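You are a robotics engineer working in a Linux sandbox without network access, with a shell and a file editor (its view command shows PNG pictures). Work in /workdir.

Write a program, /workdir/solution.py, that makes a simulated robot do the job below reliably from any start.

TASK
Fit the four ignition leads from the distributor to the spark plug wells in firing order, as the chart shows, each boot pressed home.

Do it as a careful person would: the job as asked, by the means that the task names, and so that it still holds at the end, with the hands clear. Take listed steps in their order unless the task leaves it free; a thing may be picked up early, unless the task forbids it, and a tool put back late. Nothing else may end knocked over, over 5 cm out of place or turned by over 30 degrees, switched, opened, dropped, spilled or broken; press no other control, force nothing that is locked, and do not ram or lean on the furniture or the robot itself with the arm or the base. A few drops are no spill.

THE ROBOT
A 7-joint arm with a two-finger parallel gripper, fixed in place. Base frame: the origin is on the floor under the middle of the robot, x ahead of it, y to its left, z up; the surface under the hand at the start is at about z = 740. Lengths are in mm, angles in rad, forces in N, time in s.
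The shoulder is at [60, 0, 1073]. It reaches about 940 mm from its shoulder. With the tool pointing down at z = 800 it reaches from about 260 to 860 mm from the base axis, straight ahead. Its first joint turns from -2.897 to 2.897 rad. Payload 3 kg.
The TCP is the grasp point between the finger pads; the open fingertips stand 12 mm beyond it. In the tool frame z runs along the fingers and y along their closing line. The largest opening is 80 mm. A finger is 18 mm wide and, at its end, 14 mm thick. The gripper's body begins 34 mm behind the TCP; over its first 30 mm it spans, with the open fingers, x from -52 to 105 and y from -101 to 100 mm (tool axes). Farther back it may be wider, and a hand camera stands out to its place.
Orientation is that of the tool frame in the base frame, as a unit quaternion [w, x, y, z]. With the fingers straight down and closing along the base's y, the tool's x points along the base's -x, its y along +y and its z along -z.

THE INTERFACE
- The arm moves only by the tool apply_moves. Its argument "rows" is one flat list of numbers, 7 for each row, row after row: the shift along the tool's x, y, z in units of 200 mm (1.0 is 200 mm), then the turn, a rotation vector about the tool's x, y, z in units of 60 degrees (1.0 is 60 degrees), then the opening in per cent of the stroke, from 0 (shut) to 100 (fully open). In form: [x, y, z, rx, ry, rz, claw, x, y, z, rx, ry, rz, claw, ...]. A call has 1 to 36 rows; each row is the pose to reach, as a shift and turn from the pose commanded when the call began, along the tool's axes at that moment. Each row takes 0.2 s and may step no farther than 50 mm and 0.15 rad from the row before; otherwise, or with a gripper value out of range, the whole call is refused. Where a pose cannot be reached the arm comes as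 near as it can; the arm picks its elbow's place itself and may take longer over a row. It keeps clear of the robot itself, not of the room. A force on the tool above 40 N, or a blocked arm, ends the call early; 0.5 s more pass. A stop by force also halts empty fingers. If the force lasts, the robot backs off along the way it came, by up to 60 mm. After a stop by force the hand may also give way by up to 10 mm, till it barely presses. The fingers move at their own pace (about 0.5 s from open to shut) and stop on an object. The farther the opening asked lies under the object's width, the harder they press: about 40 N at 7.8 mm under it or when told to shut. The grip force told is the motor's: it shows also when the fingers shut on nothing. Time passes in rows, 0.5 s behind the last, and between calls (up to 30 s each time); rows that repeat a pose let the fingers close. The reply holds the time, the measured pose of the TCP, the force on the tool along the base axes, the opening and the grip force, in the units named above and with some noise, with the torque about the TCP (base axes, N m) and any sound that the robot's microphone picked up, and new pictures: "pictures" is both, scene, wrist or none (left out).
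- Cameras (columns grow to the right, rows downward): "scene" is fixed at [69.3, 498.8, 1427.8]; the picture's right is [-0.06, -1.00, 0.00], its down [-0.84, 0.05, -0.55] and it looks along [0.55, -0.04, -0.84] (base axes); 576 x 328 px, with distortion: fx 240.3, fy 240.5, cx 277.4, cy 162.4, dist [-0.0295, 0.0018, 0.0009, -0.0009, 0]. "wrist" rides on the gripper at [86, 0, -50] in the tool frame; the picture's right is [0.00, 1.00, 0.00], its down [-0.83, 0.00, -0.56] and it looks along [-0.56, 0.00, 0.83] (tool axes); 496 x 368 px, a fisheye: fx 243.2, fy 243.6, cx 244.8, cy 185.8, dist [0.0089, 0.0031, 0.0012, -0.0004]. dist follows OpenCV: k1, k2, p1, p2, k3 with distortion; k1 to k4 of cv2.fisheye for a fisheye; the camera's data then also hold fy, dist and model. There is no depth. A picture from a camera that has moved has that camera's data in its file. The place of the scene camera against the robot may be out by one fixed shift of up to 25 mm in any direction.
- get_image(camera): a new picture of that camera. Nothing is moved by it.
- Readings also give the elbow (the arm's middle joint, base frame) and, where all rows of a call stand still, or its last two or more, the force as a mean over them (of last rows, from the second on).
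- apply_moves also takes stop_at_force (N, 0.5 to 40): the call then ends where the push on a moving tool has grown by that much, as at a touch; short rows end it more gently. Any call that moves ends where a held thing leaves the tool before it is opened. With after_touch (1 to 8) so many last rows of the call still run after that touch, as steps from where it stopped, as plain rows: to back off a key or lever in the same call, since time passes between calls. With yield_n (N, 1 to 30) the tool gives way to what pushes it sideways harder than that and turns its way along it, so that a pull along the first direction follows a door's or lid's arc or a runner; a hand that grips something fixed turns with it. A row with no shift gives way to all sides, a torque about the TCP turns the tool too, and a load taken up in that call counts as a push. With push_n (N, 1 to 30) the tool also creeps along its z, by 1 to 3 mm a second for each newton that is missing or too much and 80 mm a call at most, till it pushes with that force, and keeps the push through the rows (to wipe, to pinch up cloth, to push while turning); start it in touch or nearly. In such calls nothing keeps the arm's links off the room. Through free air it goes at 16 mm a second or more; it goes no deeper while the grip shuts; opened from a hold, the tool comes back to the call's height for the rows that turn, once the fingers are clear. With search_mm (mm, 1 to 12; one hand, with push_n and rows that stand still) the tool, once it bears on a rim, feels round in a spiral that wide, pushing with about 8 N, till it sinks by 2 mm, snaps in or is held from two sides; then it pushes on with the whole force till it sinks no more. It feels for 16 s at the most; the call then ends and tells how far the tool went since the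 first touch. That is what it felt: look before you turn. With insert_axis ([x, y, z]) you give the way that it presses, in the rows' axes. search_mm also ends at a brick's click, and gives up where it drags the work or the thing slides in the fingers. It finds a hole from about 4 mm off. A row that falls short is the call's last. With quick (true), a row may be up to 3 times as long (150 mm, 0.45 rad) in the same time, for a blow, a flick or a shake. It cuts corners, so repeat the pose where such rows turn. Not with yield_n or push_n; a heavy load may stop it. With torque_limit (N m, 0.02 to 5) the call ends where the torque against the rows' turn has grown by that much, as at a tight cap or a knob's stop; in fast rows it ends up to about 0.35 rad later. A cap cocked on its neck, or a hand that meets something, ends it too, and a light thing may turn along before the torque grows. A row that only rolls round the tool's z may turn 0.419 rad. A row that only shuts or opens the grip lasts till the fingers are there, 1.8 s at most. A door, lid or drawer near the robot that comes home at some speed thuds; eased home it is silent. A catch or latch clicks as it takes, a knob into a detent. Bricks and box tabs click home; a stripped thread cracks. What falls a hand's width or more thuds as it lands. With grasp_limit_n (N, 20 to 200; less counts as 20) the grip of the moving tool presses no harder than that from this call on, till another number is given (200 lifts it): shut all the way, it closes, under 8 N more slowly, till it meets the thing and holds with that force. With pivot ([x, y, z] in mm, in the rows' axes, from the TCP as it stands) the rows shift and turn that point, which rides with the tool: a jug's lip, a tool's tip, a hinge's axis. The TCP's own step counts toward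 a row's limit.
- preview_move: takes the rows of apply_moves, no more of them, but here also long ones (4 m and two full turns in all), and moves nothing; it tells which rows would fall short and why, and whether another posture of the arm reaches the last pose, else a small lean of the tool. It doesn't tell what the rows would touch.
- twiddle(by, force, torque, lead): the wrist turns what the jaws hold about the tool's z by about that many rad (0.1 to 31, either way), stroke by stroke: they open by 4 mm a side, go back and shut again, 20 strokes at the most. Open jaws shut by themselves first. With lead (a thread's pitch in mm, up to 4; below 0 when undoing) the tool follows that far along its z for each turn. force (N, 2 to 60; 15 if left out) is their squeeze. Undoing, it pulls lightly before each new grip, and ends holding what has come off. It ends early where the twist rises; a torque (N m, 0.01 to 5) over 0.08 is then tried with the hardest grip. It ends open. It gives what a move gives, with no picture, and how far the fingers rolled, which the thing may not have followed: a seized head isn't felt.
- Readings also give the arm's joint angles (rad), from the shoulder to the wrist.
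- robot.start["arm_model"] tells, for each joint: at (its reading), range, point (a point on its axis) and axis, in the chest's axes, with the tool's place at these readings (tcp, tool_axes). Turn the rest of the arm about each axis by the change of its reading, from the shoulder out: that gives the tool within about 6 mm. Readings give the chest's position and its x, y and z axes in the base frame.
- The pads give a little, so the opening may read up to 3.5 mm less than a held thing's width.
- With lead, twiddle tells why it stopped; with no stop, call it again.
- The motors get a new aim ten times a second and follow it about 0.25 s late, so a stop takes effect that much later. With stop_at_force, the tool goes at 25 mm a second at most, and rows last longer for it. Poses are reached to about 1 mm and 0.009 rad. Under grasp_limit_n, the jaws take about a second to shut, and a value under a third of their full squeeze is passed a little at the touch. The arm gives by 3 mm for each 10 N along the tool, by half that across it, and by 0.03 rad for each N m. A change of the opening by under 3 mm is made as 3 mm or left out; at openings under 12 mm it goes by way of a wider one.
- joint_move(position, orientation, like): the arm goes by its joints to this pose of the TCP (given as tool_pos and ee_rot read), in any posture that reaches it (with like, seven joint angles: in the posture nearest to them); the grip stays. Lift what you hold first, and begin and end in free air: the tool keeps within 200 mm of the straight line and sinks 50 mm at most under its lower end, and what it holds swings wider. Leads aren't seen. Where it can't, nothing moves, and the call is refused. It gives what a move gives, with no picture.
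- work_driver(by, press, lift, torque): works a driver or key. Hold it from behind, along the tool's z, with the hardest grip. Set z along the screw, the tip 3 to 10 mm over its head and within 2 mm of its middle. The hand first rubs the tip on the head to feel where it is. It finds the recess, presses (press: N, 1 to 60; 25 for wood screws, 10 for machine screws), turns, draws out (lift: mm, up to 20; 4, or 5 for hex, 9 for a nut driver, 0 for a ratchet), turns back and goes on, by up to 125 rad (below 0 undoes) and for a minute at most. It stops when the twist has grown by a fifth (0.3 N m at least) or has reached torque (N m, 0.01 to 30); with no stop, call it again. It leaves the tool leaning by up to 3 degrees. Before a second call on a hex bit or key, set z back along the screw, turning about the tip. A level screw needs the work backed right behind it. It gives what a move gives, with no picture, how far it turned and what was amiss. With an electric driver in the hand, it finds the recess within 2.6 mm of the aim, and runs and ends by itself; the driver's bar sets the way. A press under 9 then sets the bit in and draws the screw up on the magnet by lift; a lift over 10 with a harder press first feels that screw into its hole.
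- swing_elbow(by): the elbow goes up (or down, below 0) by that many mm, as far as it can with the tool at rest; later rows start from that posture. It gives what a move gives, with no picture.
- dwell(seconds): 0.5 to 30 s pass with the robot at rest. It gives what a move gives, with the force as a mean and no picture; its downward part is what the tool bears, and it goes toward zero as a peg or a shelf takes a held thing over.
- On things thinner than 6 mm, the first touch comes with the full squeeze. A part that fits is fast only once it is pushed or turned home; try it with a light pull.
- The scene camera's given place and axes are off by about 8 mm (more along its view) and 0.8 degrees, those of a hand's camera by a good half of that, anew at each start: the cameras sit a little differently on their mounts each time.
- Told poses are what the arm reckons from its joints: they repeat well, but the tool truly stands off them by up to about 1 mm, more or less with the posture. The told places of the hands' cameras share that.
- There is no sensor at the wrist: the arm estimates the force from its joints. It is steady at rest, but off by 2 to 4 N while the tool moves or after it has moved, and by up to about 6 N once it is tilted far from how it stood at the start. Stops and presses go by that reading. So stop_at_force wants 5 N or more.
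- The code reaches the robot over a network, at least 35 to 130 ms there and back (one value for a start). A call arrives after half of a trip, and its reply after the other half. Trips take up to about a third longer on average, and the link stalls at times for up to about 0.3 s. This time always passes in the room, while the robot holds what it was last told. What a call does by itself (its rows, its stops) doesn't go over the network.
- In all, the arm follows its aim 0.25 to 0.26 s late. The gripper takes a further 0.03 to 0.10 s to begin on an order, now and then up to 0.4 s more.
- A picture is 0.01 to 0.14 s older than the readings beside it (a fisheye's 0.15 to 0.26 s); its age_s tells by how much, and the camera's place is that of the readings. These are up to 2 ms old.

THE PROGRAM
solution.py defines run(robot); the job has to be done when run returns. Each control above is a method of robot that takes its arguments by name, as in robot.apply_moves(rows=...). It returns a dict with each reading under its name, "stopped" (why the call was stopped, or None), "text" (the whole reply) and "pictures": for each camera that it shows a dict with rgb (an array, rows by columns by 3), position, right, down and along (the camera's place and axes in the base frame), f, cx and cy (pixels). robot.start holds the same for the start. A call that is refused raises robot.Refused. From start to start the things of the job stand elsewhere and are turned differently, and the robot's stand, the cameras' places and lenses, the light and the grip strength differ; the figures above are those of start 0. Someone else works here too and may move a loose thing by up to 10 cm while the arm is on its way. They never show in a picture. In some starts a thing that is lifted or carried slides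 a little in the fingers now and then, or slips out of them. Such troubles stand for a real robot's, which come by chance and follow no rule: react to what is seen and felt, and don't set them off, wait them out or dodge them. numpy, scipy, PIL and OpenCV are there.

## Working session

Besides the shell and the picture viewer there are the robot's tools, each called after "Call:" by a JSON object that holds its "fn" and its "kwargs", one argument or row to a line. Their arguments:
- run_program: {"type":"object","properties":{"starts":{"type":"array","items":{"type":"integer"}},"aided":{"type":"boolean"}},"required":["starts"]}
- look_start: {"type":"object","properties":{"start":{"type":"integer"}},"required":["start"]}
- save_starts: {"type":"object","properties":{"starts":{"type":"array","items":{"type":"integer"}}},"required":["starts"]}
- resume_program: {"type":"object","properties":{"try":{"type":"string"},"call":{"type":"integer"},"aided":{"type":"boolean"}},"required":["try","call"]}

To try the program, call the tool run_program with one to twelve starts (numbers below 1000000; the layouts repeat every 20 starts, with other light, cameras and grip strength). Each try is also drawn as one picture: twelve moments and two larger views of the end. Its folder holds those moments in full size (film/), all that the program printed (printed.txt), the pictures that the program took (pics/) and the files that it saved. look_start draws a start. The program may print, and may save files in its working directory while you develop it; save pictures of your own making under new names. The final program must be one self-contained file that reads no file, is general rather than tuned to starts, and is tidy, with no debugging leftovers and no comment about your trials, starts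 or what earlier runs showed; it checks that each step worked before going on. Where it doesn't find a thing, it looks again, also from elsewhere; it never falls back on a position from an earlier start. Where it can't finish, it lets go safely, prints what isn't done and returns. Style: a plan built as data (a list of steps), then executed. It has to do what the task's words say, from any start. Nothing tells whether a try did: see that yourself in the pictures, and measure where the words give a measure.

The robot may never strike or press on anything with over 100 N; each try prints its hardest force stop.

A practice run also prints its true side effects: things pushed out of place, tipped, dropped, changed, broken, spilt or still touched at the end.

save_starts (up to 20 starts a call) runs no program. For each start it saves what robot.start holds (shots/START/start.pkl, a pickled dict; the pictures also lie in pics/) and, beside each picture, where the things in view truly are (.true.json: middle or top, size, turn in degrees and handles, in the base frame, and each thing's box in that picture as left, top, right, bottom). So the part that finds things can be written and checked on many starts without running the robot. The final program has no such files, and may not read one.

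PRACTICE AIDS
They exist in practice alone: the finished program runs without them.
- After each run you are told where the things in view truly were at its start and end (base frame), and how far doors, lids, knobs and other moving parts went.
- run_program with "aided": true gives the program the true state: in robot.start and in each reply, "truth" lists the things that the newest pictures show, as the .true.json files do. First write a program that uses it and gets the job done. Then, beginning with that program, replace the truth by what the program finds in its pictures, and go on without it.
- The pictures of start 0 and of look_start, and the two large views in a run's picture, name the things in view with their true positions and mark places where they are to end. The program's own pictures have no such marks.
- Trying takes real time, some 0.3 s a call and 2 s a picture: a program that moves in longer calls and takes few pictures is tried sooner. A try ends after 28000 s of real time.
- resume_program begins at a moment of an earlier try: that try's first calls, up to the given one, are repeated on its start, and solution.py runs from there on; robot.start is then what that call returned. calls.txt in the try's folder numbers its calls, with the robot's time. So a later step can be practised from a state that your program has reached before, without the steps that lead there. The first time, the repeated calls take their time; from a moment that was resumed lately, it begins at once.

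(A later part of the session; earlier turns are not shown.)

```bash
cd /workdir && cat src/h1_hand.py src/h2_scout.py src/g_touch.py
```

```text
# ---------------------------------------------------------------- handling

PRESS_FORCE = 28.0
ARM_GIVE = 0.2  # mm for each newton


class Hand:
    """Carries out planned moves, and feels boots into their seats."""

    def __init__(self, arm, room):
        self.arm, self.room, self.planner = arm, room, Planner(arm, room)
        self.held = held_boot(PLUG, np.pi / 2, 0)  # the boot last taken, in the tool frame
        self.random = np.random.default_rng(0)
        self.repeating = False
        self.engaged = False  # whether the fingers are round a boot

    def variation(self, count):
        """Random numbers by which a repeated attempt differs from the first."""
        return self.random.normal(size=count) * self.repeating

    def reach(self, pose, joints):
        """Go through free air to a pose, in this posture."""
        arm = self.arm
        for skip in range(4):
            route = [arm.joints] + self.planner.routes(joints)[skip]
            stops = np.concatenate([arm.kinematics.stops(start, goal) for start, goal in zip(route, route[1:])])
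            poses = list(zip(*arm.kinematics.forward(stops)[:2]))[:-1] + [pose]
            with suppress(arm.robot.Refused):
                for stop, posture in zip(poses, stops):
                    arm.swing_to(stop, posture)
                return
            note("   refused", posture)  # DEV
        raise Trouble("the arm found no way")

    def begin(self, moves):
        """Go to the start of the best of these moves that the arm can go through, and give that move."""
        costs = np.array([move.cost for move in moves]) + 4 * self.variation(len(moves))
        for index in np.argsort(costs)[:6]:
            note_plan(self, moves[index])  # DEV
            self.reach(moves[index].path[0], moves[index].joints)
            if self.arm.can_follow(moves[index].path):
                return moves[index]
        raise Trouble("the arm has no way to do it")

    def take(self, moves, loose=False):
        """Begin one of these moves and close the fingers on its boot; gives that move."""
        arm = self.arm
        arm.set_jaws(36)
        move = self.begin(moves)
        grasp = move.path[1]
        boot = move.held.out_of(grasp)
        if loose and boot.kind is not CABLE:
            match = Sight([arm.photo()], self.room.engine).boot_match(boot.kind, boot.row[None])[0]
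            note("   ready", match)  # DEV
            if match < 0.3:
                raise Trouble(f"the {boot.kind.name} is no longer where it was")
        self.room.missed.append(grasp)
        self.engaged = True
        arm.set_jaws(move.opening)
        arm.follow([grasp], step=4, stop_at_force=12)
        arm.photo()  # DEV
        if norm(arm.pose[0] - grasp[0]) > 5:
            raise Trouble("something is in the fingers' way")
        arm.set_jaws(0)
        if not boot.kind.radius - 1 < arm.width < 2 * boot.kind.radius + 1.5:
            arm.set_jaws(move.opening)
            raise Trouble(f"the fingers did not close on the {boot.kind.name} alone")
        self.room.missed.clear()
        self.held = boot.into(arm.pose)
        self.held.shoulder[1], self.held.axis = 0, unit(self.held.axis * [1, 0, 1])
        return move

    def carry(self, path):
        self.arm.travel(path, step=20, swivel=0.1, rest=2)
        if not self.arm.holding:
            raise Trouble("the lead slipped out of the fingers")

    def dab(self, seat, axes, aside=0):
        """Lower the held boot's tip into a seat's mouth, or so far beside it; False if it meets something."""
        arm = self.arm
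        home, axes = aligned(axes, self.held, seat)
        rim = home + seat.kind.tip_length * UP + aside * axes[:, 1]
        rise = max(seat.shoulder[2] + (12 if aside else 3.5) - self.held.out_of(arm.pose).tip[2], 0)
        above = arm.pose[0] + rise * UP
        free = arm.follow([(above, arm.pose[1]), (at_height(rim, max(above[2], rim[2] + 3.5)), axes), (rim - DAB_DEPTH * UP, axes)],
                          step=2, swivel=0.04, stop_at_force=10)
        if not arm.holding:
            raise Trouble("the lead slipped out of the fingers")
        return free

    def find_mouth(self, seat):
        """Dab where the seat's mouth most likely is, and learn from each touch, till the tip sinks in.

        Now and then a dab beside the mouth tells whether the boot has slid along the fingers.
        """
        arm, hunch, axes = self.arm, Hunch(self.held, seat), self.arm.pose[1]
        arm.photo(); note_truth("held", self.held.out_of(arm.pose))  # DEV
        for count in range(24):
            aside = seat.kind.tip_radius + 3.5 if count % 10 == 2 else 0
            free = self.dab(seat, axes, aside)
            note("  try", (hunch.held.out_of(arm.pose).tip - seat.shoulder) @ np.array([np.cross(axes[:, 1], UP), axes[:, 1], UP]).T)  # DEV
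            if not aside and (free or self.held.out_of(arm.pose).tip[2] < seat.shoulder[2] - 6):
                return
            if not free:
                hunch.learn(arm.pose)
                self.held = hunch.best()
        raise Trouble("the boot found no way in")

    def press(self, seat, axes, wobble):
        """Press the held boot down, rocking it by this angle so that it doesn't jam; gives the height left."""
        arm = self.arm
        home, axes = aligned(axes, self.held, seat)
        pivot, phases = seat.at(0.3 * seat.kind.tip_length), np.arange(34)[:, None] * 60 * DEG
        rocks = turn(wobble * (np.sin(phases) * axes[:, 1] + np.cos(phases) * np.cross(axes[:, 1], UP) / 2))
        rises = np.linspace(arm.pose[0][2] - home[2] - 2, -10, len(rocks))[:, None]
        places = pivot + np.einsum("nij,nj->ni", rocks, home + np.maximum(rises, 0) * UP - pivot)
        free = clearance(self.room.solid_distance, places, rocks @ axes, hand_balls(0)[1]) > 1.5
        places += np.minimum(rises, 0) * UP - 2 * axes[2, 2] * axes[:, 2] * [1, 1, 0]  # the arm gives most along the tool
        if free.any():
            arm.follow(list(zip(places[free], rocks[free] @ axes)), step=10, stop_at_force=PRESS_FORCE)
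        note("  press", self.held.out_of(arm.pose).shoulder - seat.shoulder, arm.heard["snap"], arm.force)  # DEV
        return arm.pose[0][2] - home[2]

    def press_home(self, seat, hold):
        """Press an entered boot till it snaps; True if it does. One that jams is let loose to right itself."""
        arm, snaps, axes = self.arm, self.arm.heard["snap"], self.arm.pose[1]
        for count, wobble in enumerate((1.5, 3, 2, 4.5, 3)):
            left = self.press(seat, axes, wobble * DEG)
            if arm.force[2] > 8:
                arm.follow([(arm.pose[0] + ARM_GIVE * arm.force, arm.pose[1])])
            if arm.heard["snap"] == snaps and (count or left < -2):
                arm.set_jaws(2 * seat.kind.radius + 5)
                self.held, standing = hold, seat.raised(np.clip(left, 5, seat.kind.tip_length))
                arm.follow([aligned(axes, hold, standing)], step=3, swivel=0.05, stop_at_force=10)
                arm.set_jaws(0)
            if arm.heard["snap"] > snaps or not arm.holding:
                break
        return arm.heard["snap"] > snaps

    def let_go(self):
        """Open the fingers and draw them off the boot."""
        arm = self.arm
        arm.set_jaws(max(arm.opening, 2 * self.held.kind.radius + 8))
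        place, axes = arm.pose
        hand = np.concatenate(hand_balls(arm.opening))
        inward = unit(arm.kinematics.shoulder - place)
        ways = unit([axes @ way_out(self.held), -axes[:, 2], UP - axes[:, 2], inward - axes[:, 2], UP, UP + inward])
        self.engaged = False
        for length, way in product((75, 40), ways):
            end = place + length * way
            if clearance(self.room.solid_distance, end[None], axes[None], hand)[0] > 5 and arm.can_follow([(end, axes)]):
                return arm.travel([(end, axes)], step=15, rest=1)

    def lay_down(self):
        """Lift the held lead clear and lay it on a free part of the table."""
        arm, planner = self.arm, self.planner
        place, axes = arm.pose
        self.carry(planner.through(arm.pose, (at_height(place, max(place[2], self.room.table + 200)), axes), planner.aloft(arm.pose)))
        move = self.begin(planner.layings(self.held, place))
        self.carry(move.path[:-1])
        arm.follow(move.path[-1:], step=4, stop_at_force=8)
        self.let_go()

    def put_back(self, move):
        """Take the held boot back along a move to where it was picked up."""
        place, axes = self.arm.pose
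        passed = 2 + np.argmin([norm(pose[0] - place) for pose in move.path[2:-1]])
        self.carry([(place + 15 * UP, axes)] + move.path[passed:1:-1])
        self.arm.follow([move.path[1]], step=4, stop_at_force=8)


# ---------------------------------------------------------------- looking

# Each sight is a target and the place to see it from, in the engine frame.
TABLE_SIGHTS = (((-380, 30, -60), (-380, -90, 220)), ((-330, 30, -60), (-170, -40, 230)), ((0, -20, 0), (0, -130, 330)),
                ((330, 30, -60), (170, -40, 230)), ((380, 30, -60), (380, -90, 220)))
ENGINE_SIGHTS = (((20, 40, 70), (190, -110, 250)), ((0, 50, 70), (0, -130, 330)),
                 ((-20, 40, 70), (-190, -110, 250)), ((0, 70, 70), (0, 70, 380)))
MEASURING_SIGHTS = ((-70, -10, 220), (-90, 20, 230), (0, -40, 190), (60, 0, 210), (90, 20, 230), (130, -25, 200))  # heading, tilt, range
HOME_WITHIN = 4.0


class Scout:
    """Takes the wrist camera round and keeps what is known of the room up to date."""

    def __init__(self, hand):
        self.hand, self.arm, self.room, self.planner = hand, hand.arm, hand.room, hand.planner
        self.engine_views = []
        self.pops = 0  # how many had been heard when the seated boots were last looked at

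    def look(self, target, eye, axes=None):
        """A view of a target from near this eye point, in a list; none if there is no such place."""
        for pose, joints in self.planner.viewpoints(target, eye + 25 * self.hand.variation(3), axes):
            self.hand.reach(pose, joints)
            if self.arm.opening < 80:
                self.arm.set_jaws(80)
            return [self.arm.photo()]
        return []

    def look_round(self, sights):
        sights = self.room.engine.world(sights)
        backward = norm(sights[-1, 1] - self.arm.pose[0]) < norm(sights[0, 1] - self.arm.pose[0])
        return [view for sight in sights[::-1 if backward else 1] for view in self.look(*sight)]

    def look_closely(self, target, spread=1.1):
        toward = azimuth_of(self.arm.kinematics.shoulder - target)
        return [view for side in (-spread, spread) for view in self.look(target, target + 130 * level(toward + side) + 150 * UP)]

    def engine_guesses(self):
        """Places where the engine may stand: in both cameras' pictures, then as the hand's camera goes round."""
        arm, kinematics = self.arm, self.arm.kinematics
        yield from sorted((spot_engine(arm.photo(camera)) for camera in ("wrist", "scene")), key=lambda found: -found[1])
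        for bearing in span(-90, 90, 45) * DEG + 0.2 * self.hand.variation(1):
            place = at_height(kinematics.shoulder + 420 * level(bearing), TABLE_Z + HIGH + 30)
            arm.travel(self.planner.through(arm.pose, (place, lean(bearing, -0.2))))
            yield spot_engine(arm.photo())

    def find_engine(self):
        for guess, score in self.engine_guesses():
            if score > 0.3:
                self.room.place(guess)
                for view in self.look_round([((0, 40, 0), (0, -20, 350))]):
                    engine, score = spot_engine(view)
                    note("engine", score)  # DEV
                    if score > 0.65:
                        return self.room.place(engine)
        raise Trouble("the engine is not in sight")

    def measure_engine(self):
        room, views = self.room, []
        target = room.engine.world([0, 40, 10])
        for heading, tilt, distance in MEASURING_SIGHTS:
            axes = lean(room.engine.azimuth + heading * DEG, tilt * DEG)
            views += self.look(target, target - distance * axes @ CAMERA_SIGHT, axes)
        views += self.look_round([((0, 140, 0), (0, -30, 300))])
        self.arm.mount, engine, room.sockets = calibrate(views, room.engine)
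        room.place(engine, spot_chart(views, engine))
        self.engine_views = views

    def read_wiring(self):
        room, chart = self.room, self.room.chart
        views = self.engine_views
        views += self.look(chart.world([0, 30, 60]), chart.world([0, -230, 270]), lean(chart.azimuth, 15 * DEG))
        wells, towers = room.sockets[:4], room.sockets[4:]
        first = collared_tower(views, towers)
        for number, cylinder in enumerate(read_chart(views, chart)):
            room.seats[number, PLUG] = Boot(PLUG, wells[cylinder - 1], -UP)
            room.seats[number, PIN] = Boot(PIN, towers[(first + number) % 4], -UP)

    def sight_of_free_boots(self, views, seated):
        return Sight([view.without([boot.corners() for boot in seated]) for view in views], self.room.engine)

    def places_on_engine(self):
        places = self.room.engine.world(lattice(span(-300, 300, 6), span(-180, 240, 6), span(-62, 82, 6)))
        return places[self.room.engine_distance(places) > 4]

    def survey_table(self):
        """Find the loose leads: on the table or, if one is missing there, on the engine. Gives the views."""
        room = self.room
        seated = [seat for key, seat in room.seats.items() if room.is_home(*key)]
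        views = self.look_round(TABLE_SIGHTS)
        room.map_table(Sight(views, room.engine))
        places = room.engine.world(lattice(span(-680, 680, 5), span(-330, 330, 5), [-60]))
        places = places[room.engine_distance(places) > 0]
        room.loose = self.sight_of_free_boots(views, seated).leads_among(places)
        if len(room.leads) < 4:
            views += self.look_round(ENGINE_SIGHTS)
            room.loose = self.sight_of_free_boots(views, seated).leads_among(np.concatenate([places, self.places_on_engine()]))
        note("  loose", ["".join(kind.name[0] for kind in lead.boots) + str(lead.side) for lead in room.loose]); note_state(self, "loose")  # DEV
        if not room.loose:
            raise Trouble("no loose lead is in sight")
        return views

    def study(self, lead, target, views):
        """Look closely at a place on a loose lead, and bring the lead's shape up to date."""
        sight = Sight(views + self.look_closely(target), self.room.engine)
        for kind, boot in lead.boots.items():
            boot, score = sight.search(kind, boot.row[None])[0]
            if score < 0.4:
                raise Trouble("the lead is no longer where it was")
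            lead.boots[kind] = sight.laid_flat(sight.refine(boot))
            if kind is PLUG: note_truth("study", lead.boots[kind])  # DEV
        lead.line = sight.trace(*lead.boots.values())

    def watch_leads(self):
        """Look over the engine: see how deep each boot sits in its seat, and find those that are in none."""
        room = self.room
        views = self.look_round(ENGINE_SIGHTS)
        for number, lead in room.fitted.items():
            views += [view for kind, boot in lead.boots.items() if not room.is_home(number, kind)
                      for view in self.look_closely(boot.tail)]
        sight = Sight(views, room.engine)
        entered = {number: [boot for kind in (PLUG, PIN) for boot in self.in_seat(sight, number, kind)] for number in room.fitted}
        self.pops = self.arm.heard["pop"]
        for number, boots in entered.items():
            lead = room.fitted[number]
            if len(boots) == 1:
                boots = boots + self.free_end(views, sum(entered.values(), []), lead, boots[0])
            if boots:
                lead.boots, lead.line = {boot.kind: boot for boot in boots}, sight.trace(*boots)
            else:
                room.loose.append(room.fitted.pop(number))
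        note_state(self, "watch")  # DEV

    def in_seat(self, sight, number, kind):
        """A boot that was put into its seat, in a list, as it shows now; none if it isn't there.

        One that has snapped is home until a pop is heard. Else it must not stand out, and must have been pressed hard.
        """
        room, lead, seat = self.room, self.room.fitted[number], self.room.seats[number, kind]
        if room.is_home(number, kind) and self.arm.heard["pop"] == self.pops and sight.presence(seat) > 0.5:
            return [seat]
        if room.is_entered(number, kind):
            firm = room.is_home(number, kind) or lead.grasps[kind] > 2
            for rise in (sight.standout(seat, room.boot_distance(but=lead.boots[kind])), 0):
                if sight.presence(seat.raised(rise)) > 1:
                    return [seat if firm and rise < HOME_WITHIN else seat.raised(max(rise, HOME_WITHIN))]
        return []

    def free_end(self, views, seated, lead, anchor):
        """The boot at the other end of the cable from this seated one, in a list; none if it doesn't show clearly."""
        room, kind = self.room, other_kind(anchor.kind)
        known = ball_distance([boot.balls() for other in room.loose for boot in other.boots.values()])
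        places = self.places_on_engine()
        places = places[known(places) > 0]
        watched = lead.boots.get(kind, anchor).tail
        for reach in (130, CABLE_LENGTH, CABLE_LENGTH):
            sight, whole = self.sight_of_free_boots(views, seated), Sight(views, room.engine)
            found = [Lead({anchor.kind: anchor, kind: boot}, whole.trace(anchor, boot))
                     for boot in sight.boots_among(places[norm(places - anchor.tail) < reach], [kind])]
            best = max(found, key=whole.support, default=None)
            boot = best.boots[kind] if best and whole.support(best) > LEAST_SUPPORT else None
            note("  free", [round(whole.support(one), 2) for one in found], *([room.engine.local(boot.tip).round(), sight.is_clear(boot)] if boot else []))  # DEV
            if boot and (sight.is_clear(boot) or whole.support(best) > 0.45) and norm(boot.tail - watched) < 60:
                note_truth("free", boot)  # DEV
                return [boot]
            watched = boot.tail if boot else whole.trace(anchor)[-1]
            views += self.look_closely(watched, self.hand.random.uniform(0.5, 2))
        return []


# ---------------------------------------------------------------- feeling for a seat's mouth

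PLAY = 0.7  # between a tip and the wall of its hole
ROUNDING = 3.0  # the radius of a tip's edge
DAB_DEPTH = 9.0


def bell(x):
    """A bell curve with long tails."""
    return (1 + x * x / 3) ** -2


def sinking(kind, offsets, slopes):
    """How far the middle of a tip sinks under a hole's rim, so far off its middle and leaning so along x."""
    hole, flat = kind.tip_radius + PLAY, kind.tip_radius - ROUNDING
    rim = hole * level(span(0, 345, 15) * DEG)[:, :2] - offsets[:, None]
    beyond = norm(rim) - kind.tip_radius
    edge = ROUNDING - np.sqrt(ROUNDING ** 2 - np.clip(beyond + ROUNDING, 0, ROUNDING) ** 2)
    wall = np.maximum(beyond, 0) / np.maximum(slopes[:, None] * unit(rim)[..., 0], 0.02)
    on_face = np.hypot(offsets[:, 0] + flat * np.sign(slopes), offsets[:, 1]) > hole
    on_rim = (edge + wall - rim[..., 0] * slopes[:, None]).min(1)
    return np.where(on_face, -flat * np.abs(slopes), np.minimum(on_rim, DAB_DEPTH))


class Hunch:
    """The odds of how a boot truly sits in the hand: its tip ahead, aside and along, and its lean."""

    def __init__(self, held, seat):
        self.held, self.seat = held, seat
        self.directions = np.array([-hand_side(held.axis), [0, 1, 0]])
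        self.ticks = span(-18, 18, 0.3), span(-3.6, 3.6, 0.3), span(-21, 21, 3) * DEG, span(-7, 14, 0.35)
        ahead, aside, leaning, along = np.meshgrid(*self.ticks, indexing="ij", sparse=True)
        lever = GRIP_BACK + held.kind.tip_length
        slide = along + lever * leaning ** 2 / 2
        self.odds = ((bell(leaning / 0.03) + 0.05 * bell(leaning / 0.15)) * bell((ahead + lever * leaning) / 1.5)
                     * bell(aside / 0.6) * (bell(slide / 1.2) + 0.02 * bell(slide / 8)))

    def best(self):
        """The boot in the tool frame as it most likely sits."""
        odds = ndimage.gaussian_filter(self.odds, (1.5, 1.5, 0, 0))
        row, column = np.unravel_index(odds.sum((2, 3)).argmax(), odds.shape[:2])
        leaning = np.average(self.ticks[2], weights=odds[row, column].sum(1))
        along = np.average(self.ticks[3], weights=odds[row, column].sum(0))
        tip = self.held.tip + np.array([self.ticks[0][row], self.ticks[1][column]]) @ self.directions + along * self.held.axis
        axis = unit(self.held.axis - np.tan(leaning) * self.directions[0])
        return Boot(self.held.kind, tip - self.held.kind.tip_length * axis, axis)

    def learn(self, pose):
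        """Take in that the tip met something with the hand in this pose."""
        boot, directions = self.held.out_of(pose), self.directions @ pose[1].T
        flat = unit(directions * [1, 1, 0])
        cases = lattice(*self.ticks[:3])
        tips = boot.tip + cases[:, :2] @ directions - self.seat.shoulder
        sunk = sinking(boot.kind, tips @ flat.T, np.tan(cases[:, 2] - np.arcsin(boot.axis @ flat[0])))[:, None]
        spread = 0.2 + 0.15 * np.maximum(sunk, 0)
        self.odds *= (bell((tips[:, 2:] - self.ticks[3] + sunk) / spread) / spread + 0.002).reshape(self.odds.shape)
        self.odds /= self.odds.sum()
```

```bash
cd /workdir && cat src/e_room.py src/f_arm.py
```

```text
# ---------------------------------------------------------------- room for the hand

CAMERA_PLACE = np.array([86.0, 0.0, -50.0])
CAMERA_SIGHT = unit([-0.56, 0.0, 0.83])


def balls(radius, *ticks):
    centres = lattice(*ticks)
    return np.column_stack([centres, np.full(len(centres), float(radius))])


def hand_balls(opening):
    """Balls (x, y, z, radius in the tool frame) that fill the fingers, and those that fill the rest."""
    sides = np.array([-1, 1])
    gap = opening / 2
    fingers = [balls(4, (-5.5, 5.5), np.outer(sides, [gap + 4, gap + 10]).ravel(), (-3, 8.5)),
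               balls(8, (-3, 3), sides * (gap + 12), [-14]),
               balls(10, [0], sides * (gap + 17), [-27])]
    body = [balls(12, (-10, 10), span(-92, 92, 23), [-45]),
            balls(27, [0], span(-78, 78, 26), (-62, -90)),
            balls(10, (-30, -44), (-10, 10), (-58, -82)),
            balls(25, [98], [0], [-67]),
            balls(16, [68], [0], [-84]), balls(16, [44], [0], [-96]),
            balls(48, [0], [0], (-135, -170)), balls(72, [0], [0], (-215, -260))]
    return np.concatenate(fingers), np.concatenate(body)


def post_distance(points, top, radius):
    """The distance to an upright cylinder that ends at this top."""
    side, above = norm(points[..., :2] - top[:2]) - radius, points[..., 2] - top[2]
    return np.hypot(np.maximum(side, 0), np.maximum(above, 0)) + np.minimum(np.maximum(side, above), 0)


class Room:
    """What the hand must not strike: table, engine and chart, and what it should not brush: the leads."""

    def __init__(self):
        self.engine = self.sockets = self.chart = self.chart_half_width = self.off_table = None
        self.seats = {}  # (a lead's number in the firing order, kind) -> the boot as it sits when home
        self.fitted = {}  # number -> the lead, once one of its boots is in its seat
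        self.loose = []
        self.missed = []  # the poses of the grasps that failed since the last good one

    def place(self, engine, chart=None):
        """Note where the engine stands; until the chart is found, all the room behind the engine counts as taken."""
        self.engine = engine
        self.chart = chart or Frame(engine.world([0, 165, -COVER_HEIGHT]), engine.azimuth)
        self.chart_half_width = 212.0 if chart else 330.0

    @property
    def leads(self):
        return [*self.fitted.values(), *self.loose]

    def is_home(self, number, kind):
        return number in self.fitted and self.fitted[number].boots.get(kind) is self.seats[number, kind]

    def is_entered(self, number, kind):
        boot, mouth = self.fitted[number].boots.get(kind), self.seats[number, kind].shoulder
        return boot is not None and norm((boot.tip - mouth)[:2]) < 3 and boot.tip[2] < mouth[2] - 1.5

    def burial(self, lead):
        """How much a loose lead lies under others; below 0 for one that lies on the engine."""
        under = sum(lead.lies_under(other) for other in self.loose if other is not lead)
        return 60 * under - max(lead.line[:, 2].max() - self.table - 15, 0)

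    @property
    def table(self):
        return self.engine.origin[2] - COVER_HEIGHT

    def map_table(self, sight):
        """Note the places round the engine where the green table top does not show."""
        ticks = span(-720, 720, 16), span(-400, 400, 16)
        places = self.engine.world(lattice(*ticks, [-COVER_HEIGHT]))
        top = (sight.vote("green", places, 0.05) > 0.4) | (self.engine_distance(places) < 40)
        top = ndimage.binary_closing(top.reshape(len(ticks[0]), -1), iterations=3)
        self.off_table = places[~ndimage.binary_fill_holes(top).ravel()]

    def table_margin(self, points):
        return cKDTree(self.off_table[:, :2]).query(points[..., :2])[0]

    def engine_distance(self, points):
        local = self.engine.local(points)
        return np.min([box_distance(local, (-159, -46, -80), (159, 46, 0)),
                       box_distance(local, (-164, -54, -80), (164, 51, -22)),
                       box_distance(local, (-186, -73, -80), (186, 172, -58)),
                       box_distance(local, (-52, 98, -80), (0, 138, -12)),
                       post_distance(local, np.array([0, 118, 10]), 42),
                       post_distance(np.abs(local - [0, 118, -80]), np.array([20, 20, 107]), 11)], 0)

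    def chart_distance(self, points):
        u, v, z = np.moveaxis(self.chart.local(points), -1, 0)
        face = z * np.sin(CHART_LEAN) - v * np.cos(CHART_LEAN)
        return np.max([face, np.abs(u) - self.chart_half_width, z - 270, v - 210], 0) - 6

    def solid_distance(self, points):
        return np.min([points[..., 2] - self.table, self.engine_distance(points), self.chart_distance(points)], 0)

    def boot_distance(self, but=None):
        """Tells the distance to the boots and to the roots of their cables, which yield only a few mm."""
        boots = [boot for lead in self.leads for boot in lead.boots.values() if boot is not but]
        roots = [np.column_stack([boot.at(span(-60, -40, 5)), np.full(5, -4)]) for boot in boots]
        return ball_distance([boot.balls() for boot in boots] + roots)

    def cable_distance(self, but=None):
        return ball_distance([lead.cable_balls() for lead in self.leads if lead is not but])

    def any_distance(self):
        parts = self.solid_distance, self.boot_distance(), self.cable_distance()
        return lambda points: np.min([distance(points) for distance in parts], 0)


def ball_distance(groups):
    """A function that gives the distance from points to the nearest of these balls, up to about 120 mm."""
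    spheres = np.concatenate(groups + [np.zeros((1, 4))])
    tree, radii = cKDTree(spheres[:, :3]), np.append(spheres[:, 3], 0)

    def distance(points):
        gaps, nearest = tree.query(points, distance_upper_bound=120)
        return np.minimum(gaps, 120) - radii[nearest]

    return distance


def carried(places, axes, points):
    """Tool-frame points at each of many poses."""
    return places[:, None] + points[:, :3] @ axes.transpose(0, 2, 1)


def clearance(distance, places, axes, parts):
    """The least gap between these balls and what the distance function describes, at each pose."""
    return (distance(carried(places, axes, parts)) - parts[:, 3]).min(1)


# ---------------------------------------------------------------- the arm

STANCES = np.array([(0, 0)] + [(side * swivel, -side * roll) for swivel, roll in (
    (1.2, 0.8), (1.15, 2.3), (0.6, 0.4), (0.3, 1.8), (1.7, 1.0), (2.1, 1.2)) for side in (1, -1)])  # joints 3 and 5


class Kinematics:
    """The arm's joints, for sorting out many poses at once."""

    def __init__(self, start):
        model, chest = start["arm_model"], np.array(start["chest position"])
        self.home = np.array(model["at"])
        self.low, self.high = np.array(model["range"]).T
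        self.points, self.axes = np.array(model["point"]) + chest, unit(model["axis"])
        self.tcp, self.tool_axes = np.array(model["tcp"]) + chest, np.array(model["tool_axes"]).T
        self.shoulder = self.points[0]
        self.mast = np.array([-157, 150 * np.sign(start["pictures"]["scene"]["position"][1])])

    def forward(self, joints):
        rotation, shift = np.tile(np.eye(3), (len(joints), 1, 1)), np.zeros((len(joints), 3))
        points, axes = [], []
        for point, axis, angle in zip(self.points, self.axes, (joints - self.home).T[..., None, None]):
            points.append(rotation @ point + shift)
            axes.append(rotation @ axis)
            skew = np.cross(np.eye(3), axis)
            rotation = rotation @ (np.eye(3) + np.sin(angle) * skew + (1 - np.cos(angle)) * (skew @ skew))
            shift = points[-1] - rotation @ point
        return rotation @ self.tcp + shift, rotation @ self.tool_axes, np.stack(points, 1), np.stack(axes, 1)

    def solve(self, places, axes, joints, rounds=30):
        """The joint angles for these poses that lie nearest to the given ones, and what error is left."""
        for _ in range(rounds):
            tcp, tool_axes, points, hinges = self.forward(joints)
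            twist = np.cross(tool_axes, axes, axis=-2).sum(2) / 2
            cosine = (np.sum(tool_axes * axes, (1, 2)) - 1) / 2
            error = np.hstack([(places - tcp) / 300, unit(twist) * np.arctan2(norm(twist), cosine)[:, None]])
            lever = np.concatenate([np.cross(hinges, tcp[:, None] - points) / 300, hinges], 2)
            step = lever @ np.linalg.solve(lever.transpose(0, 2, 1) @ lever + 1e-3 * np.eye(6), error[..., None])
            joints = np.clip(joints + step[..., 0] / np.maximum(1, np.abs(step).max(1) / 0.4), self.low, self.high)
        return joints, norm(error)

    def ease(self, joints, error):
        """How far postures are from the joints' ends, a straight wrist or arm, a low elbow and the camera's mast."""
        to_ends = np.minimum(joints - self.low, self.high - joints).min(1)
        elbow = self.forward(joints)[2][:, 3]
        room = np.min([to_ends, np.abs(joints[:, 5]), joints[:, 3] - 0.55, (elbow[:, 2] - self.shoulder[2] + 40) / 250,
                       (norm(elbow[:, :2] - self.mast) - 110) / 200], 0)
        return np.where(error < 0.01, np.minimum(room, 0.5), -1)

    def trail(self, places, axes, joints):
        """The least ease on each path (a row of poses) when it is begun in these postures."""
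        ease = 1
        for knot in range(places.shape[1]):
            joints, error = self.solve(places[:, knot], axes[:, knot], joints, rounds=3)
            ease = np.minimum(ease, self.ease(joints, error))
        return ease

    def postures(self, places, axes, stances=STANCES):
        """For each path, the best posture to begin it in and its least ease on the way."""
        count = len(stances)
        swivel, roll = np.tile(stances, (len(places), 1)).T
        places, axes = np.repeat(places, count, 0), np.repeat(axes, count, 0)
        seeds = np.tile([0, 0, 0, 2.1, 0, 0.9, 0], (len(places), 1))
        seeds[:, 0], seeds[:, 1] = azimuth_of(places[:, 0] - self.shoulder) - swivel, 0.2 + 0.5 * np.abs(swivel)
        seeds[:, 2], seeds[:, 4] = swivel, roll
        left = self.forward(seeds)[1].transpose(0, 2, 1) @ axes[:, 0]
        middle = (self.low[6] + self.high[6]) / 2
        seeds[:, 6] = middle + wrap(np.arctan2(left[:, 1, 0] - left[:, 0, 1], left[:, 0, 0] + left[:, 1, 1]) - middle)
        first, _ = self.solve(places[:, 0], axes[:, 0], np.clip(seeds, self.low, self.high))
        ease = self.trail(places, axes, first)
        best = (np.minimum(ease, 0.35) - 0.04 * np.abs(swivel) - 0.02 * np.abs(roll)).reshape(-1, count).argmax(1)
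        best += np.arange(0, len(ease), count)
        return first[best], ease[best]

    def stops(self, start, goal):
        """Postures on the straight way between two, so close that the tool neither dips nor bulges much between them."""
        places = self.forward(np.linspace(start, goal, 13))[0]
        dip, bulge = places[[0, -1], 2].min() - places[:, 2].min(), norm(places - np.linspace(places[0], places[-1], 13)).max()
        if dip < 25 and bulge < 120 and np.abs((goal - start) * [1, 1, 1, 1, 0.7, 1, 0.35]).max() < 1.2:
            return [goal]
        return self.stops(start, (start + goal) / 2) + self.stops((start + goal) / 2, goal)

    def polar(self, places, axes):
        """Poses as bearing, reach and height round the shoulder, heading off the bearing, and tilt."""
        offset = places - self.shoulder
        bearing = azimuth_of(offset)
        heading = azimuth_of(-(turn(swing(axes[..., 2], -UP)) @ axes)[..., 0])
        tilt = rotvec_of(lean(heading, 0).transpose(0, 2, 1) @ axes)
        return np.column_stack([bearing, norm(offset[:, :2]), places[:, 2],
                                wrap(heading - bearing - np.pi / 4) + np.pi / 4, tilt])

    def arc(self, start, goal, shares):
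        """Poses at these shares of a way that goes round the shoulder and keeps the wrist within its turn."""
        first, last = self.polar(np.array([start[0], goal[0]]), np.array([start[1], goal[1]]))
        way = first + np.outer(shares, last - first)
        places = self.shoulder * [1, 1, 0] + way[:, 1:2] * level(way[:, 0]) + way[:, 2:3] * UP
        return list(zip(places, lean(way[:, 0] + way[:, 3], 0) @ turn(way[:, 4:])))


class Arm:
    """The robot's controls. A pose is a pair: the TCP's place and the tool's axes as columns."""

    def __init__(self, robot):
        self.robot, self.reading = robot, robot.start
        self.kinematics = Kinematics(robot.start)
        self.opening = 80.0
        self.mount = np.zeros(7)
        self.heard = Counter()  # how many boots have snapped home and popped out so far

    @property
    def pose(self):
        w, x, y, z = self.reading["ee_rot"]
        return np.array(self.reading["tool_pos"], float), Rotation.from_quat([x, y, z, w]).as_matrix()

    @property
    def force(self):
        return np.array(self.reading.get("mean force", self.reading["contact_force"]), float)

    @property
    def joints(self):
        return np.array(self.reading["joint angles"], float)

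    @property
    def width(self):
        return self.reading["gripper_width"]

    @property
    def holding(self):
        return self.opening == 0 and self.width > 2

    def listen(self, reply):
        self.heard.update(sound for sound in ("snap", "pop") if sound in reply["text"])
        return reply

    def offsets(self, path):
        """The shifts and turns, along the tool's axes, from the present pose to those of a path."""
        place, axes = self.pose
        offsets = [np.zeros(6)]
        for goal, goal_axes in path:
            short = rotvec_of(axes.T @ goal_axes)
            rotvec = min((short, short - 2 * np.pi * unit(short)), key=lambda r: norm(r - offsets[-1][3:]))
            offsets.append(np.concatenate([(goal - place) @ axes, rotvec]))
        return np.array(offsets)

    def rows(self, offsets):
        scaled = np.column_stack([offsets / np.repeat([200, np.pi / 3], 3), np.full(len(offsets), self.opening / 0.8)])
        return scaled.ravel().tolist()

    def can_follow(self, path):
        offsets = self.offsets(path)[1:]
        offsets = offsets[np.unique(np.linspace(0, len(offsets) - 1, 36).round().astype(int))]
        try:
            reply = self.robot.preview_move(rows=self.rows(offsets))
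        except self.robot.Refused as refusal:
            note("preview refused", refusal)  # DEV
            return False
        if "would fall short" in reply: note("preview", reply["text"][:200])  # DEV
        return "would fall short" not in reply

    def follow(self, path, step=40.0, swivel=0.13, rest=0, **options):
        """Go through these poses by at most step and swivel in a row; False if a touch ended it."""
        while True:
            knots, rows, owners = self.offsets(path), [], []
            for index, (start, goal) in enumerate(zip(knots, knots[1:])):
                change = goal - start
                count = int(np.ceil(max(norm(change[:3]) / step, norm(change[3:]) / swivel, 1)))
                rows += list(np.linspace(start, goal, count + 1)[1:])
                owners += [index] * count
            room = 36 - rest
            rows = rows[:room]
            self.reading = self.listen(self.robot.apply_moves(rows=self.rows(np.array(rows + rows[-1:] * rest)), **options))
            note_move(self, path)  # DEV
            if self.reading["stopped"]:
                return False
            if len(owners) <= room:
                return True
            path = path[owners[room]:]

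    def travel(self, path, **options):
        """Follow a path through free air to its end."""
        if not self.follow(path, **options):
            raise Trouble(f"the arm was stopped: {self.reading['stopped']}")
        if norm(self.pose[0] - path[-1][0]) > 25:
            raise Trouble("the arm fell short")

    def swing_to(self, pose, joints):
        """Go by the joints to a pose, in this posture."""
        x, y, z, w = Rotation.from_matrix(pose[1]).as_quat().tolist()
        self.reading = self.listen(self.robot.joint_move(position=pose[0].tolist(), orientation=[w, x, y, z], like=joints.tolist()))
        note_move(self, [pose])  # DEV
        if self.reading["stopped"]:
            raise Trouble(f"the arm was stopped: {self.reading['stopped']}")

    def set_jaws(self, opening):
        self.opening = opening
        self.follow([self.pose], rest=2)

    def photo(self, camera="wrist"):
        reply = self.listen(self.robot.get_image(camera=camera))
        picture = reply["pictures"][camera]
        note_picture(self, camera, picture, reply)  # DEV
        if camera == "scene":
            return View(picture)
        return View(picture, self.pose, hand_outline(self.pose, self.width)).remount(self.mount)
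```

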